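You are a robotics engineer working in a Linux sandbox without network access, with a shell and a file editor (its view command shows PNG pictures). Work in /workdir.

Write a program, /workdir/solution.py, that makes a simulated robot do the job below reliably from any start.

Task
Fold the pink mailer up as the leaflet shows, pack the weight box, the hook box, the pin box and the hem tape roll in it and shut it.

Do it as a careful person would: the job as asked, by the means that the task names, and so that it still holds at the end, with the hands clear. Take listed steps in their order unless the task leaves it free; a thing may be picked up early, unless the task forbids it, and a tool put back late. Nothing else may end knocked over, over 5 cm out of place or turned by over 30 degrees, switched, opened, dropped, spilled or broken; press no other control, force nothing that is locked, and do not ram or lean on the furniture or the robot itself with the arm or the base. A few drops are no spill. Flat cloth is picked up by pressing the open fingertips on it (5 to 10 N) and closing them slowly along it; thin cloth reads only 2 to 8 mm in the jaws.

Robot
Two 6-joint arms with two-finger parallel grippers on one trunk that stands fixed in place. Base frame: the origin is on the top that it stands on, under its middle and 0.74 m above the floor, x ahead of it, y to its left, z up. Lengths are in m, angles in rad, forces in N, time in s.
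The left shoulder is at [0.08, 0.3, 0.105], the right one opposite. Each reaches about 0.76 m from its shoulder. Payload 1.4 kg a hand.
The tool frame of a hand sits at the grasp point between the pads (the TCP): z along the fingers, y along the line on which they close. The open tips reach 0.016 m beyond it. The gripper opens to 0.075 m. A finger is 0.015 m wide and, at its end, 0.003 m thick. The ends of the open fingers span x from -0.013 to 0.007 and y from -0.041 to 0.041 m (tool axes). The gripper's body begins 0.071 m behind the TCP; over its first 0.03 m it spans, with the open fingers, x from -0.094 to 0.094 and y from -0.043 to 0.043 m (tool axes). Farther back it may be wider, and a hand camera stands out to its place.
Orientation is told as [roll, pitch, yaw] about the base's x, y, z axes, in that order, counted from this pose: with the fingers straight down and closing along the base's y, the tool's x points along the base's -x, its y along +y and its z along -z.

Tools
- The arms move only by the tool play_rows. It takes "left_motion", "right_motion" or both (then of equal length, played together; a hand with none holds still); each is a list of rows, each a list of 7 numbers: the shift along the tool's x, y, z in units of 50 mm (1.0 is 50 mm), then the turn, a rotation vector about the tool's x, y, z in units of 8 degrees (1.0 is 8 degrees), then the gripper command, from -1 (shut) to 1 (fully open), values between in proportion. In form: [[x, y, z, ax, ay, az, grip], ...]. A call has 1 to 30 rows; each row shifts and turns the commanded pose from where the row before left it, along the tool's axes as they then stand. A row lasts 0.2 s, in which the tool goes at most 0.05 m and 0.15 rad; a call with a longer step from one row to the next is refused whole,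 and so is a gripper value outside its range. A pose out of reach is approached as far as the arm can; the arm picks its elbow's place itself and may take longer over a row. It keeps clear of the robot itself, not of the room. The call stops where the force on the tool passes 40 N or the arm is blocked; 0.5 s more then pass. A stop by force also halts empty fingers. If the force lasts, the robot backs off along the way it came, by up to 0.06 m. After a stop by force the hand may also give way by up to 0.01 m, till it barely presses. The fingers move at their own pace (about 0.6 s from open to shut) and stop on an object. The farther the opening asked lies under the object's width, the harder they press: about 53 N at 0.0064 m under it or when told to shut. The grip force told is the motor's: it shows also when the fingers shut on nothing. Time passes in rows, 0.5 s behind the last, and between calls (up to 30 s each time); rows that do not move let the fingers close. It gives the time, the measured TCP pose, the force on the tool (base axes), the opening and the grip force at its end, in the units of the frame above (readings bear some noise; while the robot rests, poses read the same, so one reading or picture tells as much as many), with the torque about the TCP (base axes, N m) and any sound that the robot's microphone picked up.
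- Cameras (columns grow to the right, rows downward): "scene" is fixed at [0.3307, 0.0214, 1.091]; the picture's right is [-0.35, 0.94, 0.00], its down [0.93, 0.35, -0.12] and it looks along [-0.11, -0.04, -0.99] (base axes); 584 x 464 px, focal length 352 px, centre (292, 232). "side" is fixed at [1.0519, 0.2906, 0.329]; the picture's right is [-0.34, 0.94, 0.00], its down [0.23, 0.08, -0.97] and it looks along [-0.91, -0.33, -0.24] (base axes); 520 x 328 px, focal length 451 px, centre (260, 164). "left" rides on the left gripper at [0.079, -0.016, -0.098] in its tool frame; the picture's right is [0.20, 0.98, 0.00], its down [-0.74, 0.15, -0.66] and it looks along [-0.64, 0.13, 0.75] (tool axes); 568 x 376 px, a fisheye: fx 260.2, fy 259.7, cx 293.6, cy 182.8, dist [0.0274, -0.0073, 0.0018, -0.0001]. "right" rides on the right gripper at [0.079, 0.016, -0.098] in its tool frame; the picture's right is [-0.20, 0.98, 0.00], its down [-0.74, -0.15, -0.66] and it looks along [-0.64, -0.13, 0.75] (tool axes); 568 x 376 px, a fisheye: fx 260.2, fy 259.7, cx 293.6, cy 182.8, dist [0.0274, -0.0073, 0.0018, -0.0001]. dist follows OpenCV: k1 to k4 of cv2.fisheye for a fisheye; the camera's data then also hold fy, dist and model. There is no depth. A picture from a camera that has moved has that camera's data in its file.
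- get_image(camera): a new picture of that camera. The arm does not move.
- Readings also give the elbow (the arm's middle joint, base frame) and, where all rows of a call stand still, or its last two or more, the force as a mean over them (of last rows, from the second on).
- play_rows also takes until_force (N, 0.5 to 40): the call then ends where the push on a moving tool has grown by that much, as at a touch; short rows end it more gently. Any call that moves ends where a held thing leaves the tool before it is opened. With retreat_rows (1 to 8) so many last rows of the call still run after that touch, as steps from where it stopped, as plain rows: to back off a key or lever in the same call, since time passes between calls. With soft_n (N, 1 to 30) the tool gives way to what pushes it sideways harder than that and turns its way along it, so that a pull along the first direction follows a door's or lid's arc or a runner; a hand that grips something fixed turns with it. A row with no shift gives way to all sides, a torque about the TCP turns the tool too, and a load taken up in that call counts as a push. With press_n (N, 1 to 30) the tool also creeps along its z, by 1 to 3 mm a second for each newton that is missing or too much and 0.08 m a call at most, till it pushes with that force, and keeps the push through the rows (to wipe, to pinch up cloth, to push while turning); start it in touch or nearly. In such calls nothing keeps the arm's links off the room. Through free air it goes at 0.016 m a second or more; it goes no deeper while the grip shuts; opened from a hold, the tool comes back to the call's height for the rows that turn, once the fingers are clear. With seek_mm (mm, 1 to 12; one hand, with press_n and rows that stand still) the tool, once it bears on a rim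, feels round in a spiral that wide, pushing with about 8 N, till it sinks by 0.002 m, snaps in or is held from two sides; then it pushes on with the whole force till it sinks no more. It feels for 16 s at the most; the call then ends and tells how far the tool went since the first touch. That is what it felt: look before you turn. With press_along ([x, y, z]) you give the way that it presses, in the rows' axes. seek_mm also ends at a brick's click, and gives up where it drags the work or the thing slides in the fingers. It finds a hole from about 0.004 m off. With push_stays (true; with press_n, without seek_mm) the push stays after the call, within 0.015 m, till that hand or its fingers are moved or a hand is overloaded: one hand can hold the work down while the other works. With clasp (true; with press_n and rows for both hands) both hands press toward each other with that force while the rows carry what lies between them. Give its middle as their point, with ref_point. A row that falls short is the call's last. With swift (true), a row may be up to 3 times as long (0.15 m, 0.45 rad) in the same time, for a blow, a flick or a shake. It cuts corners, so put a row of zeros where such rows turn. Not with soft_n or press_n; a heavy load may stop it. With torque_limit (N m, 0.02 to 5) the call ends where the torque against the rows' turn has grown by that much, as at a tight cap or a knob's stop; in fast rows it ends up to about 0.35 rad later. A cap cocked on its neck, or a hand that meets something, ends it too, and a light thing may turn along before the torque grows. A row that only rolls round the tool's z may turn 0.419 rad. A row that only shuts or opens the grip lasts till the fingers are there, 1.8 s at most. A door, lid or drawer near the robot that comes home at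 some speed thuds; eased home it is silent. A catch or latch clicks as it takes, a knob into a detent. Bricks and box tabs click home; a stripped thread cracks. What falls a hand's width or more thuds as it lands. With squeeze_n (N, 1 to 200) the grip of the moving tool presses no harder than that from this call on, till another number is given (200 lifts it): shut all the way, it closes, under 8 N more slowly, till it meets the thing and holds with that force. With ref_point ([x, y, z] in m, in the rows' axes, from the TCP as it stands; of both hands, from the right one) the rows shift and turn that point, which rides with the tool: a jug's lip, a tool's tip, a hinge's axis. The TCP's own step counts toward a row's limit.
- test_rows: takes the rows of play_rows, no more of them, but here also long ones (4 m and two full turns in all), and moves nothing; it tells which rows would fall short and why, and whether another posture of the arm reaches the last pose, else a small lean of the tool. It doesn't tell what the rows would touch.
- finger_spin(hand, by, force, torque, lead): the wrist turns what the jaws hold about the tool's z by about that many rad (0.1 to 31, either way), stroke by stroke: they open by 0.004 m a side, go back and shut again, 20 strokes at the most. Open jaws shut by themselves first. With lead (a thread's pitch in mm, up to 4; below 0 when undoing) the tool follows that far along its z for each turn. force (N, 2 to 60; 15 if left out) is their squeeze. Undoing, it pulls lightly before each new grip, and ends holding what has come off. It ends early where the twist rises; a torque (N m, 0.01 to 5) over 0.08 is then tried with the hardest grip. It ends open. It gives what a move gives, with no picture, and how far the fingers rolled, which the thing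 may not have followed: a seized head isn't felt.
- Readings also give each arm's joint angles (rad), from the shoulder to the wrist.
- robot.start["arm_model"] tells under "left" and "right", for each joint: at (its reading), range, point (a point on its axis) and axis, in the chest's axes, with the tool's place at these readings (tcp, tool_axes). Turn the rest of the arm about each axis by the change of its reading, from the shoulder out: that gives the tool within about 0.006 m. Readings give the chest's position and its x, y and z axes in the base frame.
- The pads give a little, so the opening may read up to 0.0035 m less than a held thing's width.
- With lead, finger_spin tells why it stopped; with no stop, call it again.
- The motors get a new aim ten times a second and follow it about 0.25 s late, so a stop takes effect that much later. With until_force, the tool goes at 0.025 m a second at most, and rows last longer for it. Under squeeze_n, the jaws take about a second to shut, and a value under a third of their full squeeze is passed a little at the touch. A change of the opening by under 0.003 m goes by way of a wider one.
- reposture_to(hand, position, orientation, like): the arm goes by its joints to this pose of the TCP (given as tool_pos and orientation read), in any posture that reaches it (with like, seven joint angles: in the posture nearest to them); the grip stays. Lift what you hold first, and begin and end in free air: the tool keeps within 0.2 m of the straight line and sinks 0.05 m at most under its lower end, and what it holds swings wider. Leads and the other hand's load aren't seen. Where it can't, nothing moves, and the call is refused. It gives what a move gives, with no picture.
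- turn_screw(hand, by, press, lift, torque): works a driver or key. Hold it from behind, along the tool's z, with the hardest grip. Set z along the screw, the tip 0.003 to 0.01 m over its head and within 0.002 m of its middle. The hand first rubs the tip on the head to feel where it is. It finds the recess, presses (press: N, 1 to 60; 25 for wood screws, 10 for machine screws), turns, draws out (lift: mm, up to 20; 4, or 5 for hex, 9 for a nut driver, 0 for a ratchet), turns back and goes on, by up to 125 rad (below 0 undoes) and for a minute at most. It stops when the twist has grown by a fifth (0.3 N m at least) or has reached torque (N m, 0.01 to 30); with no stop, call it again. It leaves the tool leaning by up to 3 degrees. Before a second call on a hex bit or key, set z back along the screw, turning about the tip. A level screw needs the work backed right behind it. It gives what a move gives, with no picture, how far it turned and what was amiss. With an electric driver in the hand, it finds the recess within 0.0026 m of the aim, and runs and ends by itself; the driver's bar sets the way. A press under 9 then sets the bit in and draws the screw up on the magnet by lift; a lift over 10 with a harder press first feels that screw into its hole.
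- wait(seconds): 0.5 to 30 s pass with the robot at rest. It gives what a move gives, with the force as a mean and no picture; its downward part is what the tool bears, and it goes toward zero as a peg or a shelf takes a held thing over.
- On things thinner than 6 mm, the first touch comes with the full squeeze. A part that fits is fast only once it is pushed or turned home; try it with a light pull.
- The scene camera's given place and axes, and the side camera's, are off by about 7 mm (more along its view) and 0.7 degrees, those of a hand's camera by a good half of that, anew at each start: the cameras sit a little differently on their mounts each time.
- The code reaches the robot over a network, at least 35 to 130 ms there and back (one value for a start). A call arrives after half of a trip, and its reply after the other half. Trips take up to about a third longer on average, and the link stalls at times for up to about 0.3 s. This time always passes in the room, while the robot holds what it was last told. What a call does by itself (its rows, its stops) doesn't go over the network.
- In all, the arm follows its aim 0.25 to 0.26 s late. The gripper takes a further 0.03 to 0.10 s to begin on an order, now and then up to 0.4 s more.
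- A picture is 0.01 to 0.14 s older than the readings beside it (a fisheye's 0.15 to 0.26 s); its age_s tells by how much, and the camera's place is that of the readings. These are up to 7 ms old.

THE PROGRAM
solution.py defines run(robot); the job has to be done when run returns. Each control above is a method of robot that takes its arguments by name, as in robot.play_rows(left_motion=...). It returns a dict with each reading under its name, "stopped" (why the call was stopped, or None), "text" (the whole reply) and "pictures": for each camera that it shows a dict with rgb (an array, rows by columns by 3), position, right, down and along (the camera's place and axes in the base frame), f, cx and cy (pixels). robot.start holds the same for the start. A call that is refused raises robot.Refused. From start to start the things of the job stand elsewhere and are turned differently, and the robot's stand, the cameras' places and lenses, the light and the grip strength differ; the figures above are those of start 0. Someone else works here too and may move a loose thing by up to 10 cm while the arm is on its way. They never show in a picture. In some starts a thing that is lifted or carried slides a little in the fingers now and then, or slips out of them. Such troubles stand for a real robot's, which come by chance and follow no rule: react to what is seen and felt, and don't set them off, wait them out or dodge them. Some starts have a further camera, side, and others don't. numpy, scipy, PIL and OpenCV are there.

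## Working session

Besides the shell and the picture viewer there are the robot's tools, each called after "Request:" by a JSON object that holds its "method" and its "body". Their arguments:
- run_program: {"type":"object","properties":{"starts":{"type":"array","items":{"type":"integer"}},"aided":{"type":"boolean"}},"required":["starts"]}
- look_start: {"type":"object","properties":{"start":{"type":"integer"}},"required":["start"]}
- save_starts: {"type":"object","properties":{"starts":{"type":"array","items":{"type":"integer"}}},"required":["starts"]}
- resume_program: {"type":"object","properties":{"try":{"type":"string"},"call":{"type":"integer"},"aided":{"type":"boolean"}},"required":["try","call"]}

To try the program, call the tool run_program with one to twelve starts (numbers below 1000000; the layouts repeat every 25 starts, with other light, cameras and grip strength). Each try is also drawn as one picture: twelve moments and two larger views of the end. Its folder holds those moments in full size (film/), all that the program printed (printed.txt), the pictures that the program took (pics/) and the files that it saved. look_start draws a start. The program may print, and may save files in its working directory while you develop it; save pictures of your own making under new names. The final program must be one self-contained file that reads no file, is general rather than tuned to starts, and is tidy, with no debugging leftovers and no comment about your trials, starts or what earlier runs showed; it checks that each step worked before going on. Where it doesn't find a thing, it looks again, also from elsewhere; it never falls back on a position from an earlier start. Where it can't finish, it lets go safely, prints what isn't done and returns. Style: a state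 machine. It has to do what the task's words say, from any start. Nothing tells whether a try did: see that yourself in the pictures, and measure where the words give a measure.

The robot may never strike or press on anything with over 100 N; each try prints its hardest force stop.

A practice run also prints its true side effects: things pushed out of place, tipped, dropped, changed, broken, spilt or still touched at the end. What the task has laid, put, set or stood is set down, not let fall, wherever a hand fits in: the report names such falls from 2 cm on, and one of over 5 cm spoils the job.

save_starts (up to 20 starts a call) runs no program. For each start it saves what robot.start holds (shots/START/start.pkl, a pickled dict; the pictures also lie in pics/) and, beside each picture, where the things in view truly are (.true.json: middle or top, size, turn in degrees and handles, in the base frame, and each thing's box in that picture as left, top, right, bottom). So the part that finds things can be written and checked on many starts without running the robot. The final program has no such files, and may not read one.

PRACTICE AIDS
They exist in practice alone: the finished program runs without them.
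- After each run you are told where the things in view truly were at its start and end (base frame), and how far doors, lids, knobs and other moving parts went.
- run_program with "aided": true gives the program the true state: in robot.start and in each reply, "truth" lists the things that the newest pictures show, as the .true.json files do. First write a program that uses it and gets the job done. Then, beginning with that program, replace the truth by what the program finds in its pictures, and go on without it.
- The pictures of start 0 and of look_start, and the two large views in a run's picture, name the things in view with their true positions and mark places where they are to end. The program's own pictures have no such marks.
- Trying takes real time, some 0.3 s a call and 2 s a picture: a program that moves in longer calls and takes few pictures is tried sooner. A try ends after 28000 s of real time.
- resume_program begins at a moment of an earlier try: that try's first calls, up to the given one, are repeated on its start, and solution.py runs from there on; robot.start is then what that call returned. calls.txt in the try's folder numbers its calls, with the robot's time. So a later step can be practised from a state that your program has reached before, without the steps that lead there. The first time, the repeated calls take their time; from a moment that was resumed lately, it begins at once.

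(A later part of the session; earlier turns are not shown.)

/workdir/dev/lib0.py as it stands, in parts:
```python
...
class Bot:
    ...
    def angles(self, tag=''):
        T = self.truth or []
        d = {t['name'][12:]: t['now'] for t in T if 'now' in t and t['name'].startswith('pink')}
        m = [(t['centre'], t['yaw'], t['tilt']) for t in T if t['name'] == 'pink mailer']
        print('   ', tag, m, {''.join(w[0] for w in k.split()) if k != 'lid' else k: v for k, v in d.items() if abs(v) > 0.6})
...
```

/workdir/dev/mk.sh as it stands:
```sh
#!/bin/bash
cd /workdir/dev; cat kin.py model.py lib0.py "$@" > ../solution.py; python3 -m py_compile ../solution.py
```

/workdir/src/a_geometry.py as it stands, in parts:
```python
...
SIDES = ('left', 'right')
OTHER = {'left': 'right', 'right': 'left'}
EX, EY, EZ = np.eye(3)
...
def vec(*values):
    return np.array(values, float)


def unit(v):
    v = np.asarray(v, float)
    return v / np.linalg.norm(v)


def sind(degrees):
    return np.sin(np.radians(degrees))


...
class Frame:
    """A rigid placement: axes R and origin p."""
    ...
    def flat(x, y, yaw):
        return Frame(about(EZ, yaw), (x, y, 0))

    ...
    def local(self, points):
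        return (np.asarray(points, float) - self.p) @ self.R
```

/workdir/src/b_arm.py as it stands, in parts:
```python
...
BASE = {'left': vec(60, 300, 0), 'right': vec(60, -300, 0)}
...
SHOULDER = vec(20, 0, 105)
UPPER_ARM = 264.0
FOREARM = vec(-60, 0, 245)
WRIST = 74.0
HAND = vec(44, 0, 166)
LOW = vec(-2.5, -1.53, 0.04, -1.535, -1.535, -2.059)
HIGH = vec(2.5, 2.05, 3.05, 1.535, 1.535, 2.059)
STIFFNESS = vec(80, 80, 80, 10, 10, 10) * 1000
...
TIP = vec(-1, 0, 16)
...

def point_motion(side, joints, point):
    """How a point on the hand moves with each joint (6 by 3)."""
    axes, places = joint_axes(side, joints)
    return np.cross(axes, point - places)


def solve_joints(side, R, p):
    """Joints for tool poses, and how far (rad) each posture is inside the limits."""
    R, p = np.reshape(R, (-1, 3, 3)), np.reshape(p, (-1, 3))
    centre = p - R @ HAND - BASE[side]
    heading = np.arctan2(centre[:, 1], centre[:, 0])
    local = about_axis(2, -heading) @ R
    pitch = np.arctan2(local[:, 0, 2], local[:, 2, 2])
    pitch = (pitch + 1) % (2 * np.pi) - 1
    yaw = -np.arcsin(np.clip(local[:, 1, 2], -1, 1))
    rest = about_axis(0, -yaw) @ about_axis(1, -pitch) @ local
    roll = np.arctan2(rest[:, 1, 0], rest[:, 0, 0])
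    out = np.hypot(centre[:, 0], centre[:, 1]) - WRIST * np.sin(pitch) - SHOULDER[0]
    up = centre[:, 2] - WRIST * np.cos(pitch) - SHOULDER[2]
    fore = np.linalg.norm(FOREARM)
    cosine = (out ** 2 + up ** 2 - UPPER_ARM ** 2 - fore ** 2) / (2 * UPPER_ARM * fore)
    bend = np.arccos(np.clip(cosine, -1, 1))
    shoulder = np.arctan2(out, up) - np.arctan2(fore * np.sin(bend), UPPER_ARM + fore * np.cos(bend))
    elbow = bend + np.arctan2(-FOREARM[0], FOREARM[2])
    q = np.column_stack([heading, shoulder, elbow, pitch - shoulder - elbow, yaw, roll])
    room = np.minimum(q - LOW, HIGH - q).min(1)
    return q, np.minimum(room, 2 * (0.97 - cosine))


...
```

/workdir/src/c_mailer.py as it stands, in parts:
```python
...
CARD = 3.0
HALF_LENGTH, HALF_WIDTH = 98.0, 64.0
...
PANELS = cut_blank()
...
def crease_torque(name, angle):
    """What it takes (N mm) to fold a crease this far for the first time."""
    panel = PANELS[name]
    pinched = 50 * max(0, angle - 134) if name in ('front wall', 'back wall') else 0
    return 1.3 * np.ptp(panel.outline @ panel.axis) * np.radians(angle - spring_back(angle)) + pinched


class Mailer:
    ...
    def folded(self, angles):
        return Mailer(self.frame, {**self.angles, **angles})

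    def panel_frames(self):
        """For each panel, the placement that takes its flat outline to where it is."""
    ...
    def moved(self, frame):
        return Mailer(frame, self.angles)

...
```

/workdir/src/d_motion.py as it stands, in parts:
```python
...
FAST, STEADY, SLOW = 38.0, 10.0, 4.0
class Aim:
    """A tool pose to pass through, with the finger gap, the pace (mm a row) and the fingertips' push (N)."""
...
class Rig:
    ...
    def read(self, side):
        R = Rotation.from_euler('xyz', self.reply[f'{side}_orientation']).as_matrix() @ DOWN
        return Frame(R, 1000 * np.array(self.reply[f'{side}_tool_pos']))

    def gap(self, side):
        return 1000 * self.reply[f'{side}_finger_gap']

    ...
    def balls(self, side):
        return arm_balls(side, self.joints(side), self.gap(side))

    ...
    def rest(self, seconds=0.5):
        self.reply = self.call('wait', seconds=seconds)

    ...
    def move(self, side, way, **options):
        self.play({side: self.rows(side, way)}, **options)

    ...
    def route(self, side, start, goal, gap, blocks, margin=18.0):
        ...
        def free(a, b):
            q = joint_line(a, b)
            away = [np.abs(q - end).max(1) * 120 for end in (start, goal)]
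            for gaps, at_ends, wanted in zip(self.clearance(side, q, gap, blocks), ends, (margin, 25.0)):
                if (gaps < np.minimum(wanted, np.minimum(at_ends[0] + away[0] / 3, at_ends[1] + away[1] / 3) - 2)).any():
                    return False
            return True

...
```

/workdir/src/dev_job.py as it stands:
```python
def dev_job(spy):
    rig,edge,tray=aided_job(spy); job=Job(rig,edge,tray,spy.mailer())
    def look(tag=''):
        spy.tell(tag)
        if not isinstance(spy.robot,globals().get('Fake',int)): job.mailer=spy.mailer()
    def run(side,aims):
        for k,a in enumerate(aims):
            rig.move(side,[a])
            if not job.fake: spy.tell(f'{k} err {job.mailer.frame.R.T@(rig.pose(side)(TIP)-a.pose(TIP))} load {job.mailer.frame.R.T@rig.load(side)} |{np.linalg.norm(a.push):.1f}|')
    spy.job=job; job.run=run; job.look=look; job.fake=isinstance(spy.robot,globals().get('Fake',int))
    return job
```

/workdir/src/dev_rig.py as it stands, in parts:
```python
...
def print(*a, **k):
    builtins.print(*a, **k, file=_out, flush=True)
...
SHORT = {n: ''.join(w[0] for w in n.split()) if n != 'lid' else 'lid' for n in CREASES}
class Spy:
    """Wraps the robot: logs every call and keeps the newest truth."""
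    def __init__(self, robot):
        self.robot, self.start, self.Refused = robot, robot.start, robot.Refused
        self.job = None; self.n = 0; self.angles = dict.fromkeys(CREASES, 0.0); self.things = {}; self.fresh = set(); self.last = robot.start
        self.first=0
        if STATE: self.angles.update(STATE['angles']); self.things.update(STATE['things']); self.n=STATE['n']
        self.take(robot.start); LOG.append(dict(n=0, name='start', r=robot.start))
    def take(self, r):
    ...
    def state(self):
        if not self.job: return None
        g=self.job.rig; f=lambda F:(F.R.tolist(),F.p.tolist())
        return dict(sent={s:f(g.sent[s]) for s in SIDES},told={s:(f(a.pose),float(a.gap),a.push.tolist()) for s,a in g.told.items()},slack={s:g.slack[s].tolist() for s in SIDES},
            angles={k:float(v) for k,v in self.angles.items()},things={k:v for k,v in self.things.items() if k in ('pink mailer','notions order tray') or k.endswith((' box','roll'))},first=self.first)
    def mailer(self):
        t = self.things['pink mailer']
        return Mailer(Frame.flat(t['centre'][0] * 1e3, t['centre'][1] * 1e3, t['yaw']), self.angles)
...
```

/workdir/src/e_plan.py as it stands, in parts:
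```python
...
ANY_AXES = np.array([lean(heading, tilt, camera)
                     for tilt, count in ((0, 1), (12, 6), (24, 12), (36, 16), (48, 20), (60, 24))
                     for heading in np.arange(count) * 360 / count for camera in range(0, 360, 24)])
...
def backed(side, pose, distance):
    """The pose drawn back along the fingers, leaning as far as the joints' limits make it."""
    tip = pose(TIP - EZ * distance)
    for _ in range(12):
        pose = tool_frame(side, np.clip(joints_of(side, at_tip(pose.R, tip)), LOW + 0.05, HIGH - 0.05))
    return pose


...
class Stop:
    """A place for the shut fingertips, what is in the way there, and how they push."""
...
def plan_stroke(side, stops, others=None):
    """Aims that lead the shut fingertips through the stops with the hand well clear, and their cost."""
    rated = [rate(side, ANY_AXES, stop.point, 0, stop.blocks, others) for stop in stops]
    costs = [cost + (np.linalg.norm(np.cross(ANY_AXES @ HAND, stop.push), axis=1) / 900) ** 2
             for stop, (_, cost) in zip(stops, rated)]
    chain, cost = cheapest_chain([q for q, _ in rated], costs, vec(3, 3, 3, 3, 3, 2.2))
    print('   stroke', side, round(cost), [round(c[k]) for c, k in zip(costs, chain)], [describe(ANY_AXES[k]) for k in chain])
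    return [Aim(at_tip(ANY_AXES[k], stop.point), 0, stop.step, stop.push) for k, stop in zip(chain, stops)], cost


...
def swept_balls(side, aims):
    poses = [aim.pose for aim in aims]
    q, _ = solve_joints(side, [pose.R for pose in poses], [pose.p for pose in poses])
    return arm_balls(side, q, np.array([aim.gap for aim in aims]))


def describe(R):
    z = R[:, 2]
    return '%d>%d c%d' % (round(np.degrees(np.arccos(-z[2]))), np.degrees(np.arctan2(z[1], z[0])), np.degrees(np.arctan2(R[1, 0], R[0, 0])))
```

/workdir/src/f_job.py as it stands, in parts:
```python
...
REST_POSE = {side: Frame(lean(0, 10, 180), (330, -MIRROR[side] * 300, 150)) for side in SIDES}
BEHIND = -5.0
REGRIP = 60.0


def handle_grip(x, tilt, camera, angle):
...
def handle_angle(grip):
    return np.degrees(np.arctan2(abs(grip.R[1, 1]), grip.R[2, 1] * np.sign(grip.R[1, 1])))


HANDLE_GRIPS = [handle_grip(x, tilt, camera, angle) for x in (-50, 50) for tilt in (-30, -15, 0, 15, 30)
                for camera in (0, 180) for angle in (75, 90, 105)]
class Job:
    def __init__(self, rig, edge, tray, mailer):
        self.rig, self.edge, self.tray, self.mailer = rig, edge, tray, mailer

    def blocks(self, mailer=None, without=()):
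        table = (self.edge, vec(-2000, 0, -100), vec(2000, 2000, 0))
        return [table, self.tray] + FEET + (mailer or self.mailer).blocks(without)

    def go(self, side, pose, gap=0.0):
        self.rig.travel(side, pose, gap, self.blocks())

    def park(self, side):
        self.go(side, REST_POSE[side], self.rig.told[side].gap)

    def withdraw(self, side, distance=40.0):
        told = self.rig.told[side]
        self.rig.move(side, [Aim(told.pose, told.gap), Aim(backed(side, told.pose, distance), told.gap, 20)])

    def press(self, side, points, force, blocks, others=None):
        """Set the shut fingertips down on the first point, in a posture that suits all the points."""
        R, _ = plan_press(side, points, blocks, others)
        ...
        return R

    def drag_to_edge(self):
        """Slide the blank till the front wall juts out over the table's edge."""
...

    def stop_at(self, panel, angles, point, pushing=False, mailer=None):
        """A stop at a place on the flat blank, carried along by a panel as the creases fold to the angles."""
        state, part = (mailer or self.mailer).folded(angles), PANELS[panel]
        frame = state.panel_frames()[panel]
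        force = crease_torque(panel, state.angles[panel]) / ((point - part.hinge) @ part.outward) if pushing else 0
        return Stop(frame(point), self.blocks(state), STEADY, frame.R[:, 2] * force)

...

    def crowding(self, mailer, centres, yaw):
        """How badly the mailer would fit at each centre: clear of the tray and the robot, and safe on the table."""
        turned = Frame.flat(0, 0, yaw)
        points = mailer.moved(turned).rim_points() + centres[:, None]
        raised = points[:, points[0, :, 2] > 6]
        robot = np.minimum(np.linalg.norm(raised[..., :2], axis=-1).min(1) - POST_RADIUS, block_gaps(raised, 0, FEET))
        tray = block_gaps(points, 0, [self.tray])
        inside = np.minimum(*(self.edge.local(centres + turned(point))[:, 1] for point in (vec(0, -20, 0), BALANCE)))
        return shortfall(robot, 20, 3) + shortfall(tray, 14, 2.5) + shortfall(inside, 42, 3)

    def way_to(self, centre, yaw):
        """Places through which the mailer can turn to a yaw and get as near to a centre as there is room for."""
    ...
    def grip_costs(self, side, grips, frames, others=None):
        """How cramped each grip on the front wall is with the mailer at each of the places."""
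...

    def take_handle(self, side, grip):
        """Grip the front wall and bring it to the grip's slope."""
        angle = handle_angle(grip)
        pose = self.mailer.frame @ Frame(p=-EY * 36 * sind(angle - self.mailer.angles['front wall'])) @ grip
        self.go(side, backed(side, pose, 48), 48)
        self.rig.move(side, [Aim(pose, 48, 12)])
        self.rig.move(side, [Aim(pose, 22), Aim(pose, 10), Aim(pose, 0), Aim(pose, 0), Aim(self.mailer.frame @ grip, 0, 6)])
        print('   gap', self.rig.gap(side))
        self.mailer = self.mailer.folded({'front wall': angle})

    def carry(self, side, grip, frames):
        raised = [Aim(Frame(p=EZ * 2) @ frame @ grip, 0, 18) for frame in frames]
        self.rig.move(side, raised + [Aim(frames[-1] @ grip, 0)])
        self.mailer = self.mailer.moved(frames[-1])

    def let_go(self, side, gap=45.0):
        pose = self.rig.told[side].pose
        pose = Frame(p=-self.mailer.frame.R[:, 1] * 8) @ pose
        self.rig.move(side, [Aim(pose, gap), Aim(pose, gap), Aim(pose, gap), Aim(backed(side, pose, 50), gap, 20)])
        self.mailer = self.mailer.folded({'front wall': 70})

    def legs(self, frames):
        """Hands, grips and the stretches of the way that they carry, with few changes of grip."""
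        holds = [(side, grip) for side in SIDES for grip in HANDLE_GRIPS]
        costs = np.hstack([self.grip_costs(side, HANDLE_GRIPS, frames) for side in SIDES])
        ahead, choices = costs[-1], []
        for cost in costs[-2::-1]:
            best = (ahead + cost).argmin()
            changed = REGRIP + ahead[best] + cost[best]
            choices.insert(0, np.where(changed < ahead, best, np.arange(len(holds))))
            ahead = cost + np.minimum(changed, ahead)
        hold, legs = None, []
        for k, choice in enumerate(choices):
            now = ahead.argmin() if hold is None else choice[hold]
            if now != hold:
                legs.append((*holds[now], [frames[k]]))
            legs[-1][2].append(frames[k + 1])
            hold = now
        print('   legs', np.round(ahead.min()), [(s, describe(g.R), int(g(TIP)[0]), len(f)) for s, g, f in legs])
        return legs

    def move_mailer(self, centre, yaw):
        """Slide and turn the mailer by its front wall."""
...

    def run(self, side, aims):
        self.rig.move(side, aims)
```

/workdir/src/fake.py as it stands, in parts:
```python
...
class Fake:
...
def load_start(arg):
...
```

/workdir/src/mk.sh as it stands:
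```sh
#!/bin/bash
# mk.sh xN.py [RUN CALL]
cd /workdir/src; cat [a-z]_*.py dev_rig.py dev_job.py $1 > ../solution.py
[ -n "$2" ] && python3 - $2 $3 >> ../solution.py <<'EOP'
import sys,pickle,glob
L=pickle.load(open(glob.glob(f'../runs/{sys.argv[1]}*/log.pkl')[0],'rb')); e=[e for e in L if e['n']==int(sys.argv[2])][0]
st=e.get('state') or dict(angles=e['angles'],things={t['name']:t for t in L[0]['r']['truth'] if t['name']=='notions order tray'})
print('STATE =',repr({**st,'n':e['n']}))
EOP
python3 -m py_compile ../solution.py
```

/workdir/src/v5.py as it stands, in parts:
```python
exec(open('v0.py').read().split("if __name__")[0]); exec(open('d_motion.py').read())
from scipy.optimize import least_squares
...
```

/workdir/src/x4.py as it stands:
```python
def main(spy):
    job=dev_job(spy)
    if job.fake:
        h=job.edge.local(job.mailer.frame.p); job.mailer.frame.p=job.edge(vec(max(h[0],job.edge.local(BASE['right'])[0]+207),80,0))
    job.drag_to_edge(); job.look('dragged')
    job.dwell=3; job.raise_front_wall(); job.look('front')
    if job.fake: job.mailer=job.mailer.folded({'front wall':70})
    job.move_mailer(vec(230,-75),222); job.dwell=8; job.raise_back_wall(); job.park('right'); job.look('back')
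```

View /tmp/a.png

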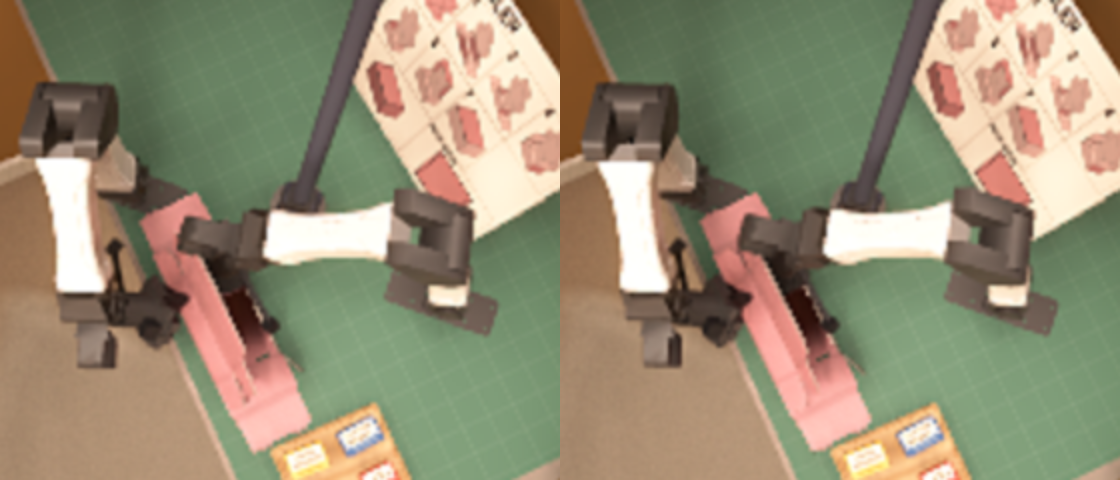

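```bash
cd /workdir/src
python3 - <<'EOF'
s=open('f_job.py').read()
a=s.index("    def stop_at(");b=s.index("    def crowding(")
s=s[:a]+'''    def stop_at(self, panel, angles, point, pushing=False):
        """A stop at a place on the flat blank, carried along by a panel as the creases fold to the angles."""
        state, part = self.mailer.folded(angles), PANELS[panel]
        frame = state.panel_frames()[panel]
        force = crease_torque(panel, state.angles[panel]) / ((point - part.hinge) @ part.outward) if pushing else 0
        return Stop(frame(point), self.blocks(state), STEADY, frame.R[:, 2] * force)

    def under_front_wall(self, x):
        path = [(0, x, -150, 25), (0, x, -146, -20), (0, x, -121, -24), (30, x, -114, -14)]
        return [self.stop_at('front wall', {'front wall': angle}, vec(*point)) for angle, *point in path]

    def under_back_wall(self):
        """The way in is at the lid's far corner, and from there down behind the rising lid."""
        path = [(0, 0, 112, 285, 25), (0, 0, 106, 280, -20), (0, 0, 74, 254, -22), (18, 12, 72, 246, -12),
                (34, 18, 68, 215, -12), (48, 12, 60, 170, -12)]
        return [self.stop_at('lid', {'back wall': wall, 'lid': lid}, vec(*point)) for wall, lid, *point in path]

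    def fold_wall(self, wall, entry, x, hold, peak):
        """The left hand pins the floor while the right hand pushes the wall over, then presses it down to set it."""
        def behind(angle, depth=BEHIND, pushing=True):
            lid = {'lid': -min(20, max(0, angle - 105))} if wall == 'back wall' else {}
            return self.stop_at(wall, {wall: angle, **lid}, vec(x, 114 * PANELS[wall].outward[1], depth), pushing)

        over = [behind(angle) for angle in (65, 90, 115, 133)]
        down = [behind(angle) for angle in (140, 146, peak)]
        back = [behind(135, -9, False), behind(105, -9, False), behind(80, -35, False)]
        for stop in over[-1:] + down:
            stop.push = np.linalg.norm(stop.push) * unit(unit(stop.push) - EZ) * 1.04
        stops = entry + over + down + back
        held = len(entry + over)
        aims, _ = plan_stroke('right', stops)
        leaning = self.mailer.folded({wall: 130, 'lid': -45 if wall == 'back wall' else 0})
        self.press('left', [self.mailer.frame(hold)], 10, self.blocks(leaning), swept_balls('right', aims[held - 4:held]))
        aims, _ = plan_stroke('right', stops, self.rig.balls('left'))
        self.go('right', aims[0].pose)
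        self.run('right', aims[1:held])
        self.mailer = leaning
        self.withdraw('left', 70)
        self.park('left')
        self.run('right', aims[held:-len(back)])
        self.rig.rest(DWELL)
        self.look('held')
        self.run('right', aims[-len(back):])
        self.mailer = self.mailer.folded({wall: 85, 'lid': -12 if wall == 'back wall' else 0})
        self.park('right')

    def raise_front_wall(self):
        self.fold_wall('front wall', self.under_front_wall(45), 45, vec(35, 15, CARD), 152)

    def raise_back_wall(self):
        self.fold_wall('back wall', self.under_back_wall(), 50, vec(42, -15, CARD), 155)

'''+s[b:]
s=s.replace("REGRIP = 60.0\n","REGRIP = 60.0\nDWELL = 5.0\n")
s=s.replace("self.mailer = self.mailer.folded({'front wall': 70})\n","self.mailer = self.mailer.folded({'front wall': 87})\n")
s=s.replace("pose = Frame(p=-self.mailer.frame.R[:, 1] * 8) @ pose\n        ","")
open('f_job.py','w').write(s)
open('x4.py','w').write('''def main(spy):
    job=dev_job(spy)
    if job.fake:
        h=job.edge.local(job.mailer.frame.p); job.mailer.frame.p=job.edge(vec(max(h[0],job.edge.local(BASE['right'])[0]+207),80,0))
    job.drag_to_edge(); job.look('dragged')
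    job.raise_front_wall(); job.look('front')
    job.move_mailer(vec(230,-75),222); job.raise_back_wall(); job.look('back')
''')
s=open('e_plan.py').read()
s=s.replace("[describe(ANY_AXES[k]) for k in chain])","' | '.join(d for d,_ in __import__('itertools').groupby(describe(ANY_AXES[k]) for k in chain)))").replace("[round(c[k]) for c, k in zip(costs, chain)]","' '.join(str(round(c[k])) for c, k in zip(costs, chain))")
open('e_plan.py','w').write(s)
EOF
./mk.sh x4.py; python3 fake.py 0 | grep -v -e gap\ 0 -e carried -e way | cut -c1-250
```

```text
  [0 t=0] dragged [92, -106, 2] 45.0 tilt 0 
   stroke right 6 0 0 0 0 0 0 0 0 0 0 0 0 0 0 48>108 c-149 | 36>112 c-125 | 24>119 c-98 | 12>119 c-96
   press left 0.0 12>-59 c47
   stroke right 7 0 0 0 0 0 0 0 0 0 1 2 0 0 0 48>108 c-149 | 36>112 c-125
  [16 t=36] held [92, -106, 2] 45.0 tilt 0 
  [20 t=44] front [92, -106, 2] 45.0 tilt 0 
   legs 12.0 [('left', '15>-90 c0', 50, 13)]
   stroke right 14 0 0 0 1 0 0 0 0 0 0 0 0 0 0 0 0 48>72 c130 | 60>75 c138 | 60>90 c160 | 60>105 c-166 | 48>108 c-149 | 36>112 c-125 | 24>119 c-98 | 24>119 c-122 | 24>119 c-144
   press left 5.0 12>-59 c47
   stroke right 18 0 0 0 1 0 0 0 0 0 0 0 1 5 0 0 0 48>72 c130 | 60>75 c138 | 60>90 c160 | 60>105 c-166 | 48>108 c-149 | 36>112 c-146
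   FAKE: robot gap 54, table gap -28
   FAKE: robot gap 54, table gap -56
   FAKE: robot gap 54, table gap -43
  [46 t=108] held [92, -106, 2] 45.0 tilt 0 
  [50 t=116] back [92, -106, 2] 45.0 tilt 0 
robot time 116 cpu 8.7
```

```bash
cd /workdir/src; python3 - <<'EOF'
s=open('f_job.py').read()
b=s.index("    def run(self, side, aims)")
s=s[:b]+'''    def ear_stops(self, ear, peak=140):
        """Stops that lead the fingertips down behind an ear and round its crease."""
        x, y = PANELS[ear].outward[0], PANELS[PANELS[ear].parent].outward[1]
        start = self.mailer.angles[ear]

        def behind(angle, depth, height, pushing=False):
            return self.stop_at(ear, {ear: angle}, vec(x * 138, y * (HALF_WIDTH + height), depth), pushing)

        angles = np.linspace(start, peak, int((peak - start) / 30) + 2)
        return ([behind(start, -18, 36)] + [behind(angle, BEHIND, 36, True) for angle in angles[1:]]
                + [behind(peak - 15, -7, 55), behind(peak - 30, -7, 80)])

'''+s[b:]
open('f_job.py','w').write(s)
EOF
./mk.sh x4.py; cat > t.py <<'EOF'
exec(open('fake.py').read().split("if __name__")[0])
j=dev_job(Spy(Fake(load_start('4')))); j.tray=(Frame.flat(900,900,0),)+j.tray[1:]
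ears=[f'{a} {b} ear' for a in SIDES for b in ('front','back')]
j.mailer=j.mailer.folded({'front wall':87,'back wall':85,'lid':-12,**dict.fromkeys(ears,-22)})
_p=print; print=lambda *a,**k:None
for x,y,yaw in ((230,-75,222),(200,-110,222),(230,-70,245),(230,-70,270),(200,-125,270),(240,-20,270)):
    j.mailer=j.mailer.moved(Frame.flat(x,y,yaw)); out=[]
    for ear in ears:
        st=j.ear_stops(ear); o=[]
        for side in SIDES:
            try: aims,c=plan_stroke(side,st)
            except Trouble: o.append('--'); continue
            h=j.grip_costs(OTHER[side],HANDLE_GRIPS,[j.mailer.frame],swept_balls(side,aims))[0].min()
            o.append(f'{side[0]}{c:.0f}+{h:.0f}')
        out.append(SHORT[ear]+' '+' '.join(o))
    _p(x,y,yaw,' | '.join(out))
EOF
python3 t.py
```

```text
230 -75 222 lfe l2+0 r21+191 | lbe l19+0 r39+64 | rfe l45+178 r6+0 | rbe l50+63 r36+1
200 -110 222 lfe l2+0 r13+82 | lbe l19+0 r37+82 | rfe l54+169 r11+0 | rbe l68+89 r57+55
230 -70 245 lfe l4+0 r16+243 | lbe l7+0 r35+162 | rfe l47+210 r14+0 | rbe l48+128 r13+0
230 -70 270 lfe l6+0 r16+256 | lbe l9+0 r29+157 | rfe l46+145 r20+0 | rbe l45+124 r7+0
200 -125 270 lfe l5+12 r20+236 | lbe l9+8 r29+133 | rfe l53+137 r45+0 | rbe l58+146 r7+0
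240 -20 270 lfe l8+0 r22+240 | lbe l9+0 r32+127 | rfe l35+193 r11+0 | rbe l34+132 r8+0
```

```bash
cd /workdir/src; python3 - <<'EOF'
s=open('f_job.py').read()
a=s.index("    def take_handle(");b=s.index("    def ear_stops(")
s=s[:a]+'''    def take_handle(self, side, grip):
        """Grip the front wall and bring it to the grip's slope."""
        angle = handle_angle(grip)
        pose = self.mailer.frame @ Frame(p=-EY * 36 * sind(angle - self.mailer.angles['front wall'])) @ grip
        self.go(side, backed(side, pose, 48), 40)
        self.rig.move(side, [Aim(pose, 40, 12)])
        self.rig.move(side, [Aim(pose, 20), Aim(pose, 10), Aim(pose, 0), Aim(pose, 0), Aim(self.mailer.frame @ grip, 0, 6)])
        print('   gap', self.rig.gap(side))
        self.hold = (side, grip)
        self.mailer = self.mailer.folded({'front wall': angle})

    def carry(self, frames):
        side, grip = self.hold
        raised = [Aim(Frame(p=EZ * 2) @ frame @ grip, 0, 18) for frame in frames]
        self.rig.move(side, raised + [Aim(frames[-1] @ grip, 0)])
        self.mailer = self.mailer.moved(frames[-1])

    def let_go(self):
        if self.hold:
            (side, _), self.hold = self.hold, None
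            pose = self.rig.told[side].pose
            self.rig.move(side, [Aim(pose, 40)] * 3 + [Aim(backed(side, pose, 50), 40, 20)])
            self.mailer = self.mailer.folded({'front wall': 87})

    def legs(self, frames, last_side=None, others=None):
        """Holds and the stretches of the way that they carry, with few changes of grip.

        The last hold may be asked to be a given hand's, and to keep clear of the other arm's postures.
        """
        holds = [(side, grip) for side in SIDES for grip in HANDLE_GRIPS]
        costs = np.hstack([self.grip_costs(side, HANDLE_GRIPS, frames) for side in SIDES])
        ahead = np.hstack([self.grip_costs(side, HANDLE_GRIPS, frames[-1:], others)[0] if last_side in (side, None)
                           else np.full(len(HANDLE_GRIPS), np.inf) for side in SIDES])
        choices = []
        for cost in costs[::-1]:
            best = (ahead + cost).argmin()
            changed = REGRIP + ahead[best] + cost[best]
            choices.insert(0, (best, changed < ahead))
            ahead = cost + np.minimum(changed, ahead)
        print('   legs', np.round(ahead.min()))
        now, legs = holds.index(self.hold) if self.hold else None, []
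        for frame, (best, change) in zip(frames, choices):
            if legs:
                legs[-1][1].append(frame)
            if now is None or change[now]:
                now = best
            if not legs or legs[-1][0] != holds[now]:
                legs.append((holds[now], [frame]))
        print('       ', [(s, describe(g.R), int(g(TIP)[0]), len(f)) for (s, g), f in legs])
        return legs

    def bring(self, frames, last_side=None, others=None):
        """Slide and turn the mailer by its front wall through the places, and keep hold of it."""
        for hold, stretch in self.legs(frames, last_side, others):
            if hold != self.hold:
                self.let_go()
                self.park(OTHER[hold[0]])
                self.take_handle(*hold)
            if len(stretch) > 1:
                self.park(OTHER[hold[0]])
                self.carry(stretch)
                self.look('carried')

    def fold_ear(self, ear, frames):
        side = ear.split()[0]
        aims, _ = plan_stroke(side, self.ear_stops(ear, self.mailer.moved(frames[-1])))
        self.bring(frames, OTHER[side], swept_balls(side, aims))
        aims, _ = plan_stroke(side, self.ear_stops(ear, self.mailer), self.rig.balls(OTHER[side]))
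        self.go(side, aims[0].pose)
        self.run(side, aims[1:])
        self.mailer = self.mailer.folded({ear: 70})
        self.look('ear')

'''+s[b:]
s=s.replace("def ear_stops(self, ear, peak=140):","def ear_stops(self, ear, mailer, peak=140):").replace("start = self.mailer.angles[ear]","start = mailer.angles[ear]")
s=s.replace("y * (HALF_WIDTH + height), depth), pushing)","y * (HALF_WIDTH + height), depth), pushing, mailer)")
s=s.replace("def stop_at(self, panel, angles, point, pushing=False):","def stop_at(self, panel, angles, point, pushing=False, mailer=None):").replace("state, part = self.mailer.folded(angles)","state, part = (mailer or self.mailer).folded(angles)")
s=s.replace("rig, edge, tray, mailer\n","rig, edge, tray, mailer\n        self.hold = None\n")
s=s.replace('''        self.go(side, REST_POSE[side], self.rig.told[side].gap)''','''        if np.linalg.norm(self.rig.told[side].pose.p - REST_POSE[side].p) > 5:
            self.go(side, REST_POSE[side], self.rig.told[side].gap)''')
open('f_job.py','w').write(s)
s=open('dev_rig.py').read()
s=s.replace("first=self.first)","hold=self.job.hold and (self.job.hold[0],HANDLE_GRIPS.index(self.job.hold[1])))").replace("self.first=0\n        if STATE","\n        if STATE")
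open('dev_rig.py','w').write(s)
s=open('dev_job.py').read()
s=s.replace("spy.job=job;","\n    if STATE and STATE.get('hold'): job.hold=(STATE['hold'][0],HANDLE_GRIPS[STATE['hold'][1]])\n    spy.job=job;")
open('dev_job.py','w').write(s)
open('x4.py','w').write('''def main(spy):
    job=dev_job(spy)
    if job.fake:
        h=job.edge.local(job.mailer.frame.p); job.mailer.frame.p=job.edge(vec(max(h[0],job.edge.local(BASE['right'])[0]+207),80,0))
    job.drag_to_edge(); job.look('dragged')
    job.raise_front_wall(); job.look('front')
    job.bring(job.way_to(vec(230,-75),222)); job.let_go(); job.look(); job.raise_back_wall(); job.look('back')
    if job.fake: job.mailer=job.mailer.folded({f'{a} {b} ear':-22 for a in SIDES for b in ('front','back')})
    job.fold_ear('right front ear',[job.mailer.frame])
    job.fold_ear('right back ear',job.way_to(vec(240,-80),270))
    job.fold_ear('left front ear',[job.mailer.frame])
    job.fold_ear('left back ear',[job.mailer.frame])
''')
EOF
./mk.sh x4.py; python3 fake.py 0 | sed -n '/front \[/,$p' | grep -v -e gap\ 0 -e carried | cut -c1-200
```

```text
  [20 t=44] front [92, -106, 2] 45.0 tilt 0 
   way 2 [(200, -125, 0), (210, -115, 0), (220, -105, 0), (230, -95, 0), (230, -85, 0), (230, -75, 0), (230, -75, 0), (230, -75, 0), (230, -75, 0), (230, -75, 0), (230, -75, 0), (230, -75, 0)]
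   legs 15.0
        [('left', '15>-90 c0', 50, 13)]
  [26 t=63]  [92, -106, 2] 45.0 tilt 0 
   stroke right 14 0 0 0 1 0 0 0 0 0 0 0 0 0 0 0 0 48>72 c130 | 60>75 c138 | 60>90 c160 | 60>105 c-166 | 48>108 c-149 | 36>112 c-125 | 24>119 c-98 | 24>119 c-122 | 24>119 c-144
   press left 5.0 12>-59 c47
   stroke right 20 0 0 0 1 0 0 0 0 0 0 1 2 6 0 0 0 48>72 c130 | 60>75 c138 | 60>90 c160 | 60>105 c-166 | 60>105 c-154 | 48>108 c-130 | 48>90 c-130
   FAKE: robot gap 56, table gap -28
   FAKE: robot gap 56, table gap -56
   FAKE: robot gap 56, table gap -43
  [45 t=108] held [92, -106, 2] 45.0 tilt 0 
  [49 t=116] back [92, -106, 2] 45.0 tilt 0 
   stroke right 6 0 0 0 0 0 0 0 0 0 36>22 c24 | 36>0 c28 | 36>22 c-4 | 36>45 c-6
   legs 0.0
        [('left', '15>90 c0', -50, 1)]
   stroke right 10 3 1 0 0 1 0 0 0 0 36>22 c53 | 36>0 c53 | 36>0 c28 | 36>22 c24
   FAKE: out of reach right [-1.75, -0.45, 1.43, 3.29, -0.55, -2.76]
   FAKE: out of reach right [-2.0, -0.36, 1.29, 3.26, -0.37, -2.86]
   FAKE: out of reach right [-2.05, -0.28, 1.14, 3.2, -0.39, -2.87]
   FAKE: robot gap 6, table gap 109
   FAKE: out of reach right [-2.06, -0.2, 1.0, 3.14, -0.43, -2.86]
   FAKE: out of reach right [-2.04, -0.15, 0.88, 3.06, -0.49, -2.82]
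   FAKE: out of reach right [-2.02, -0.11, 0.79, 2.96, -0.55, -2.75]
   FAKE: out of reach right [-1.98, -0.1, 0.76, 2.81, -0.6, -2.66]
   FAKE: out of reach right [-1.93, -0.14, 0.81, 2.61, -0.63, -2.54]
   FAKE: out of reach right [-1.87, -0.21, 0.92, 2.36, -0.63, -2.41]
   FAKE: out of reach right [-1.81, -0.29, 1.08, 2.08, -0.61, -2.27]
   FAKE: out of reach right [-1.75, -0.38, 1.25, 1.81, -0.55, -2.15]
   FAKE: out of reach right [-1.7, -0.46, 1.43, 1.54, -0.48, -2.06]
   FAKE: out of reach right [-1.68, -0.45, 1.43, 1.54, -0.46, -2.06]
   FAKE: out of reach right [-1.62, -0.5, 1.44, 1.54, -0.46, -2.06]
   FAKE: out of reach right [-1.7, -0.41, 1.25, 1.83, -0.55, -2.19]
   FAKE: out of reach right [-1.78, -0.31, 1.07, 2.13, -0.6, -2.34]
   FAKE: out of reach right [-1.86, -0.22, 0.9, 2.42, -0.61, -2.51]
   FAKE: out of reach right [-1.93, -0.14, 0.79, 2.67, -0.58, -2.67]
   FAKE: out of reach right [-1.99, -0.11, 0.75, 2.87, -0.52, -2.79]
   FAKE: out of reach right [-2.03, -0.12, 0.79, 3.0, -0.45, -2.88]
   FAKE: out of reach right [-2.05, -0.15, 0.88, 3.09, -0.37, -2.93]
   FAKE: out of reach right [-2.06, -0.21, 1.01, 3.15, -0.3, -2.96]
   FAKE: out of reach right [-2.04, -0.29, 1.15, 3.2, -0.24, -2.96]
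   FAKE: out of reach right [-1.97, -0.37, 1.3, 3.25, -0.23, -2.92]
   FAKE: out of reach right [-1.56, -0.46, 1.44, 3.27, -0.53, -2.74]
   FAKE: robot gap -10, table gap 109
  [63 t=152] ear [92, -106, 2] 45.0 tilt 0 
   way 0 [(230, -80, 0), (230, -80, 0), (240, -80, 0), (240, -80, 0)]
   stroke right 7 0 0 0 0 0 0 0 0 0 48>108 c60 | 48>90 c64 | 48>72 c105
   legs 0.0
        [('left', '15>90 c180', -50, 5)]
   stroke right 7 0 0 0 0 0 0 0 0 0 48>108 c60 | 48>90 c64 | 48>72 c105
  [80 t=193] ear [92, -106, 2] 45.0 tilt 0 
   stroke left 8 2 0 0 0 0 0 0 0 0 48>-72 c39 | 48>-54 c61 | 48>-72 c60 | 48>-72 c90
   legs 0.0
        [('right', '21>-135 c-3', 50, 1)]
   stroke left 4 0 0 0 0 0 0 0 0 0 48>-90 c64 | 48>-90 c98 | 48>-90 c130
  [95 t=225] ear [92, -106, 2] 45.0 tilt 0 
   stroke left 9 1 2 0 0 0 0 0 0 0 60>-90 c139 | 48>-72 c125 | 48>-72 c90
   legs 0.0
        [('right', '21>-135 c-3', 50, 1)]
   stroke left 9 1 2 0 0 0 0 0 0 0 60>-90 c139 | 48>-72 c125 | 48>-72 c90
  [104 t=238] ear [92, -106, 2] 45.0 tilt 0 
robot time 238 cpu 23.3
```

```bash
cd /workdir/src; python3 - <<'EOF'
s=open('b_arm.py').read()
s=s.replace("    return q, np.minimum(room, 2 * (0.97 - cosine))","    return q, np.min([room, 2 * (0.97 - cosine), (np.hypot(centre[:, 0], centre[:, 1]) - 70) / 200], 0)")
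s=s.replace("LOW = vec(-2.5,","LOW = vec(-2.1,").replace("HIGH = vec(2.5,","HIGH = vec(2.1,")
s=s.replace('''def point_motion(''','''def wrist_reach(joints):
    """How far out from the arm's foot the wrist's centre is."""
    q = np.cumsum(np.atleast_2d(joints)[:, 1:4], 1)
    return (SHOULDER[0] + UPPER_ARM * np.sin(q[:, 0]) + FOREARM[2] * np.sin(q[:, 1]) + FOREARM[0] * np.cos(q[:, 1])
            + WRIST * np.sin(q[:, 2]))


def point_motion(''')
open('b_arm.py','w').write(s)
s=open('d_motion.py').read()
s=s.replace("                    return False\n            return True","                    return False\n            return wrist_reach(q).min() > 65")
open('d_motion.py','w').write(s)
EOF
./mk.sh x4.py; python3 fake.py 0 | sed -n '/back \[/,$p' | grep -v -e gap\ 0 -e carried | cut -c1-200 | head -40
```

```text
  [49 t=116] back [92, -106, 2] 45.0 tilt 0 
   stroke right 20 5 5 2 1 0 0 1 0 0 36>45 c-146 | 36>22 c-140 | 48>18 c-136 | 48>18 c-170 | 36>22 c-170
   legs 0.0
        [('left', '33>24 c171', -50, 1)]
   stroke right 33 5 9 7 2 0 0 1 0 0 0>0 c-144 | 12>0 c-167 | 36>22 c-140 | 48>18 c-136 | 48>18 c-170
  [61 t=142] ear [92, -106, 2] 45.0 tilt 0 
   way 0 [(230, -80, 0), (230, -80, 0), (240, -80, 0), (240, -80, 0)]
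   stroke right 7 0 0 0 0 0 0 0 0 0 48>108 c60 | 48>90 c64 | 48>72 c105
   legs 0.0
        [('left', '33>24 c171', -50, 5)]
   stroke right 7 0 0 0 0 0 0 0 0 0 48>108 c60 | 48>90 c64 | 48>72 c105
  [73 t=170] ear [92, -106, 2] 45.0 tilt 0 
   stroke left 8 2 0 0 0 0 0 0 0 0 48>-72 c39 | 48>-54 c61 | 48>-72 c60 | 48>-72 c90
   legs 0.0
        [('right', '21>-135 c-3', 50, 1)]
   stroke left 4 0 0 0 0 0 0 0 0 0 48>-90 c64 | 48>-90 c98 | 48>-90 c130
  [88 t=203] ear [92, -106, 2] 45.0 tilt 0 
   stroke left 9 1 2 0 0 0 0 0 0 0 60>-90 c139 | 48>-72 c125 | 48>-72 c90
   legs 0.0
        [('right', '21>-135 c-3', 50, 1)]
   stroke left 9 1 2 0 0 0 0 0 0 0 60>-90 c139 | 48>-72 c125 | 48>-72 c90
  [97 t=215] ear [92, -106, 2] 45.0 tilt 0 
robot time 215 cpu 14.8
```

Request:
{"method": "run_program", "body": {"starts": [0], "aided": true}}

```text
start 0: the program crashed; ended at 174 s after 64 calls; force stops 0; side effects: hem mailer front is still touched; hem mailer right front ear is still touched; picture: runs/036_start0/film.png
truly, at the start (base frame, m): pink mailer middle [0.092, -0.106, 0.002], turned 45.0 degrees; weight box middle [0.339, 0.238, 0.014], turned -42.0 degrees; pink mailer inside top [0.089, -0.103, 0.003], turned 45.0 degrees; hook box middle [0.41, 0.164, 0.015], turned -49.0 degrees; pin box middle [0.395, 0.292, 0.014], turned -44.0 degrees; hem tape roll middle [0.466, 0.219, 0.015], turned -46.0 degrees; notions order tray middle [0.402, 0.228, 0.005], turned -46.0 degrees; bobbin cover middle [0.481, 0.403, 0.018], turned 45.0 degrees; thread guide post middle [0.431, 0.445, 0.027], turned 45.0 degrees; bobbin case middle [0.544, 0.332, 0.007], turned 45.0 degrees; pin rack middle [0.484, 0.442, 0.009], turned 45.0 degrees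; spool felt middle [0.528, 0.45, 0.015], turned 45.0 degrees; spool pin middle [0.481, 0.495, 0.051], turned 45.0 degrees; wound bobbin middle [0.594, 0.382, 0.006], turned 45.0 degrees; hem guide middle [0.629, 0.31, 0.008], turned 45.0 degrees; pink mailer right front ear middle [0.247, -0.086, 0.002], turned to -0.0 degrees (shut 90.0, open 0.0)
truly, at the end (base frame, m): pink mailer middle [0.203, -0.027, 0.003], turned -146.0 degrees; weight box middle [0.339, 0.238, 0.014], turned -42.0 degrees; pink mailer inside top [0.206, -0.03, 0.004], turned -146.0 degrees; hook box middle [0.41, 0.164, 0.015], turned -49.0 degrees; pin box middle [0.395, 0.292, 0.014], turned -44.0 degrees; hem tape roll middle [0.466, 0.219, 0.015], turned -46.0 degrees; pink mailer right front ear middle [0.063, -0.041, 0.033], turned to -7.0 degrees (shut 90.0, open 0.0); pink mailer front wall middle [0.167, 0.026, 0.035], turned to 89.3 degrees (shut 90.0, open 0.0); pink mailer left front ear middle [0.265, 0.1, 0.035], turned to -10.4 degrees (shut 90.0, open 0.0); pink mailer right outer wall middle [0.095, -0.101, 0.002], turned to 0.5 degrees (shut 90.0, open 0.0); pink mailer right wall top middle [0.066, -0.121, 0.002], turned to -0.0 degrees (shut 90.0, open 0.0); pink mailer left outer wall middle [0.311, 0.048, 0.004], turned to -0.2 degrees (shut 90.0, open 0.0); pink mailer right inner wall middle [0.037, -0.141, 0.002], turned to -0.0 degrees (shut 90.0, open 0.0); pink mailer left wall top middle [0.341, 0.068, 0.004], turned to -0.0 degrees (shut 90.0, open 0.0); pink mailer back wall middle [0.251, -0.097, 0.027], turned to 49.6 degrees (shut 90.0, open 0.0); pink mailer left back ear middle [0.353, -0.026, 0.027], turned to 0.2 degrees (shut 90.0, open 0.0)
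truly, parts that move: pink mailer right front ear turns from 90 (shut) to 0 (open) degrees: -0 at the start, -26.5 to -0 on the way, -7 at the end; pink mailer front wall turns from 90 (shut) to 0 (open) degrees: 0 at the start, 0 to 147.7 on the way, 89.3 at the end; pink mailer back wall turns from 90 (shut) to 0 (open) degrees: -0 at the start, -0 to 119 on the way, 49.6 at the end; pink mailer right outer wall turns from 90 (shut) to 0 (open) degrees: 0 at the start, 0 to 0.5 on the way, 0.5 at the end; pink mailer right back ear turns from 90 (shut) to 0 (open) degrees: 0 at the start, 0 to 0.6 on the way, 0.6 at the end; pink mailer right wall top turns from 90 (shut) to 0 (open) degrees: 0 at the start, 0 to 0 on the way, -0 at the end; pink mailer left outer wall turns from 90 (shut) to 0 (open) degrees: 0 at the start, -0.2 to 0 on the way, -0.2 at the end; pink mailer left front ear turns from 90 (shut) to 0 (open) degrees: -0 at the start, -26.5 to -0 on the way, -10.4 at the end
Traceback (most recent call last):
  File "solution.py", line 947, in run
    main(spy)
    ~~~~^^^^^
  File "solution.py", line 971, in main
    job.fold_ear('right front ear',[job.mailer.frame])
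    ~~~~~~~~~~~~^^^^^^^^^^^^^^^^^^^^^^^^^^^^^^^^^^^^^^
  File "solution.py", line 869, in fold_ear
    self.go(side, aims[0].pose)
    ~~~~~~~^^^^^^^^^^^^^^^^^^^^
  File "solution.py", line 678, in go
    self.rig.travel(side, pose, gap, self.blocks())
    ~~~~~~~~~~~~~~~^^^^^^^^^^^^^^^^^^^^^^^^^^^^^^^^
  File "solution.py", line 547, in travel
    self.play({side: self.travel_rows(side, goal, gap, blocks, margin)})
    ~~~~~~~~~^^^^^^^^^^^^^^^^^^^^^^^^^^^^^^^^^^^^^^^^^^^^^^^^^^^^^^^^^^^
  File "solution.py", line 464, in play
    raise Trouble(f'the arm was held up: {why}')
<run_path>.Trouble: the arm was held up: right hand out of reach, approached as far as the arm can
```

```bash
cd /workdir/src; cat > o.sh <<'EOF'
#!/bin/bash
# print out.txt of the newest n runs, compactly
for d in $(ls -d /workdir/runs/* | sort -V | tail -${1:-1}); do echo $d; cat $d/out.txt | sed -E 's/ +/ /g; s/\[ /[/g; s/ \]/]/g; s/ t=[0-9]+\]/]/; s/ tilt 0//; s/([0-9])\.[0-9]?([] ])/\1\2/g' | cut -c1-${2:-230}; done
EOF
./o.sh 1 170 | sed -n '/held/,$p' | grep -v -e stroke -e way
```

```text
 [25] held [193, -147, 2] 46 fw=148 lfe=-26 rfe=-26
 [26] 0 err [-1 -3 -2] load [0 -0 1] |0.0| [186, -138, 2] 47 fw=107 lfe=-11 rfe=-11
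 [27] 1 err [-2 -2 -0] load [0 -0 1] |0.0| [185, -136, 2] 47 fw=87 lfe=-11 rfe=-11
 [28] 2 err [-0 0 0] load [-0 -0 1] |0.0| [185, -136, 2] 47 fw=87 lfe=-11 rfe=-11
 [29] front [185, -136, 2] 47 fw=87 lfe=-11 rfe=-11
 legs 15.0
 [('left', '15>-90 c0', 50, 13)]
 gap 2.6
 [34] carried [235, -78, 4] -138 tilt 1 fw=102 lfe=-10 rfe=-10
 [35] [235, -78, 2] -138 fw=87 rfe=-10
 press left 5 12>-59 c47
 [40] 0 err [1 -1 0] load [-1 -0 -0] |0.0| [235, -78, 2] -138 fw=87 rfe=-10
 [41] 1 err [4 1 -3] load [-2 -2 -0] |0.0| [235, -76, 2] -137 fw=87 rfe=-10
 [42] 2 err [3 -0 -7] load [-1 -0 1] |0.0| [235, -75, 2] -136 fw=87 bw=18 lid=11 rfe=-10
 [43] 3 err [0 4 -3] load [-1 -2 -0] |0.0| [235, -75, 2] -136 fw=87 bw=35 lid=11 rfe=-10
 [44] 4 err [-1 8 -3] load [-1 -4 -0] |0.0| [235, -75, 2] -136 fw=87 bw=43 lid=8 rfe=-10
 [45] 5 err [-2 2 5] load [-1 -7 -3] |3.1| [235, -75, 2] -136 fw=87 bw=63 rfe=-10
 [46] 6 err [-2 -3 5] load [-0 -4 -1] |4.1| [235, -75, 2] -136 fw=87 bw=88 rfe=-10
 [47] 7 err [-1 -1 5] load [-1 -6 -4] |5.0| [235, -75, 2] -136 fw=87 bw=106 lid=-6 rfe=-10
 [48] 8 err [-4 1 6] load [-0 -6 -11] |6.0| [235, -74, 2] -136 fw=87 bw=119 lid=-21 rfe=-10
 [51] 0 err [13 2 -15] load [-0 -0 -1] |12.5| [203, -26, 2] -146 fw=86 bw=73 lid=-4
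 [52] 1 err [16 8 -24] load [-0 -2 -4] |19.0| [201, -25, 2] -146 bw=73 lid=-4
 [53] 2 err [22 19 -35] load [0 -2 -9] |28.7| [201, -25, 2] -146 fw=86 bw=74 lid=-4
 [54] held [201, -25, 2] -146 fw=86 bw=74 lid=-4
 [55] 0 err [2 2 -4] load [-0 1 4] |0.0| [201, -24, 3] -146 tilt 1 bw=71 lid=-4
 [56] 1 err [2 1 -1] load [-0 0 1] |0.0| [201, -24, 2] -146 bw=66 lid=-4
 [57] 2 err [0 -0 0] load [0 1 1] |0.0| [201, -24, 2] -146 bw=55 lid=-5
 [58] back [201, -24, 2] -146 bw=53 lid=-5 lfe=-10
 legs 19.0
 [('left', '15>0 c0', -50, 1)]
 gap 2.3
 ! 64 None ["right hand out of reach, approached as far as the arm can: row 20 (row 20: the arm would meet the robot's body; short by 0.013 m and 0.035 rad)"]
```

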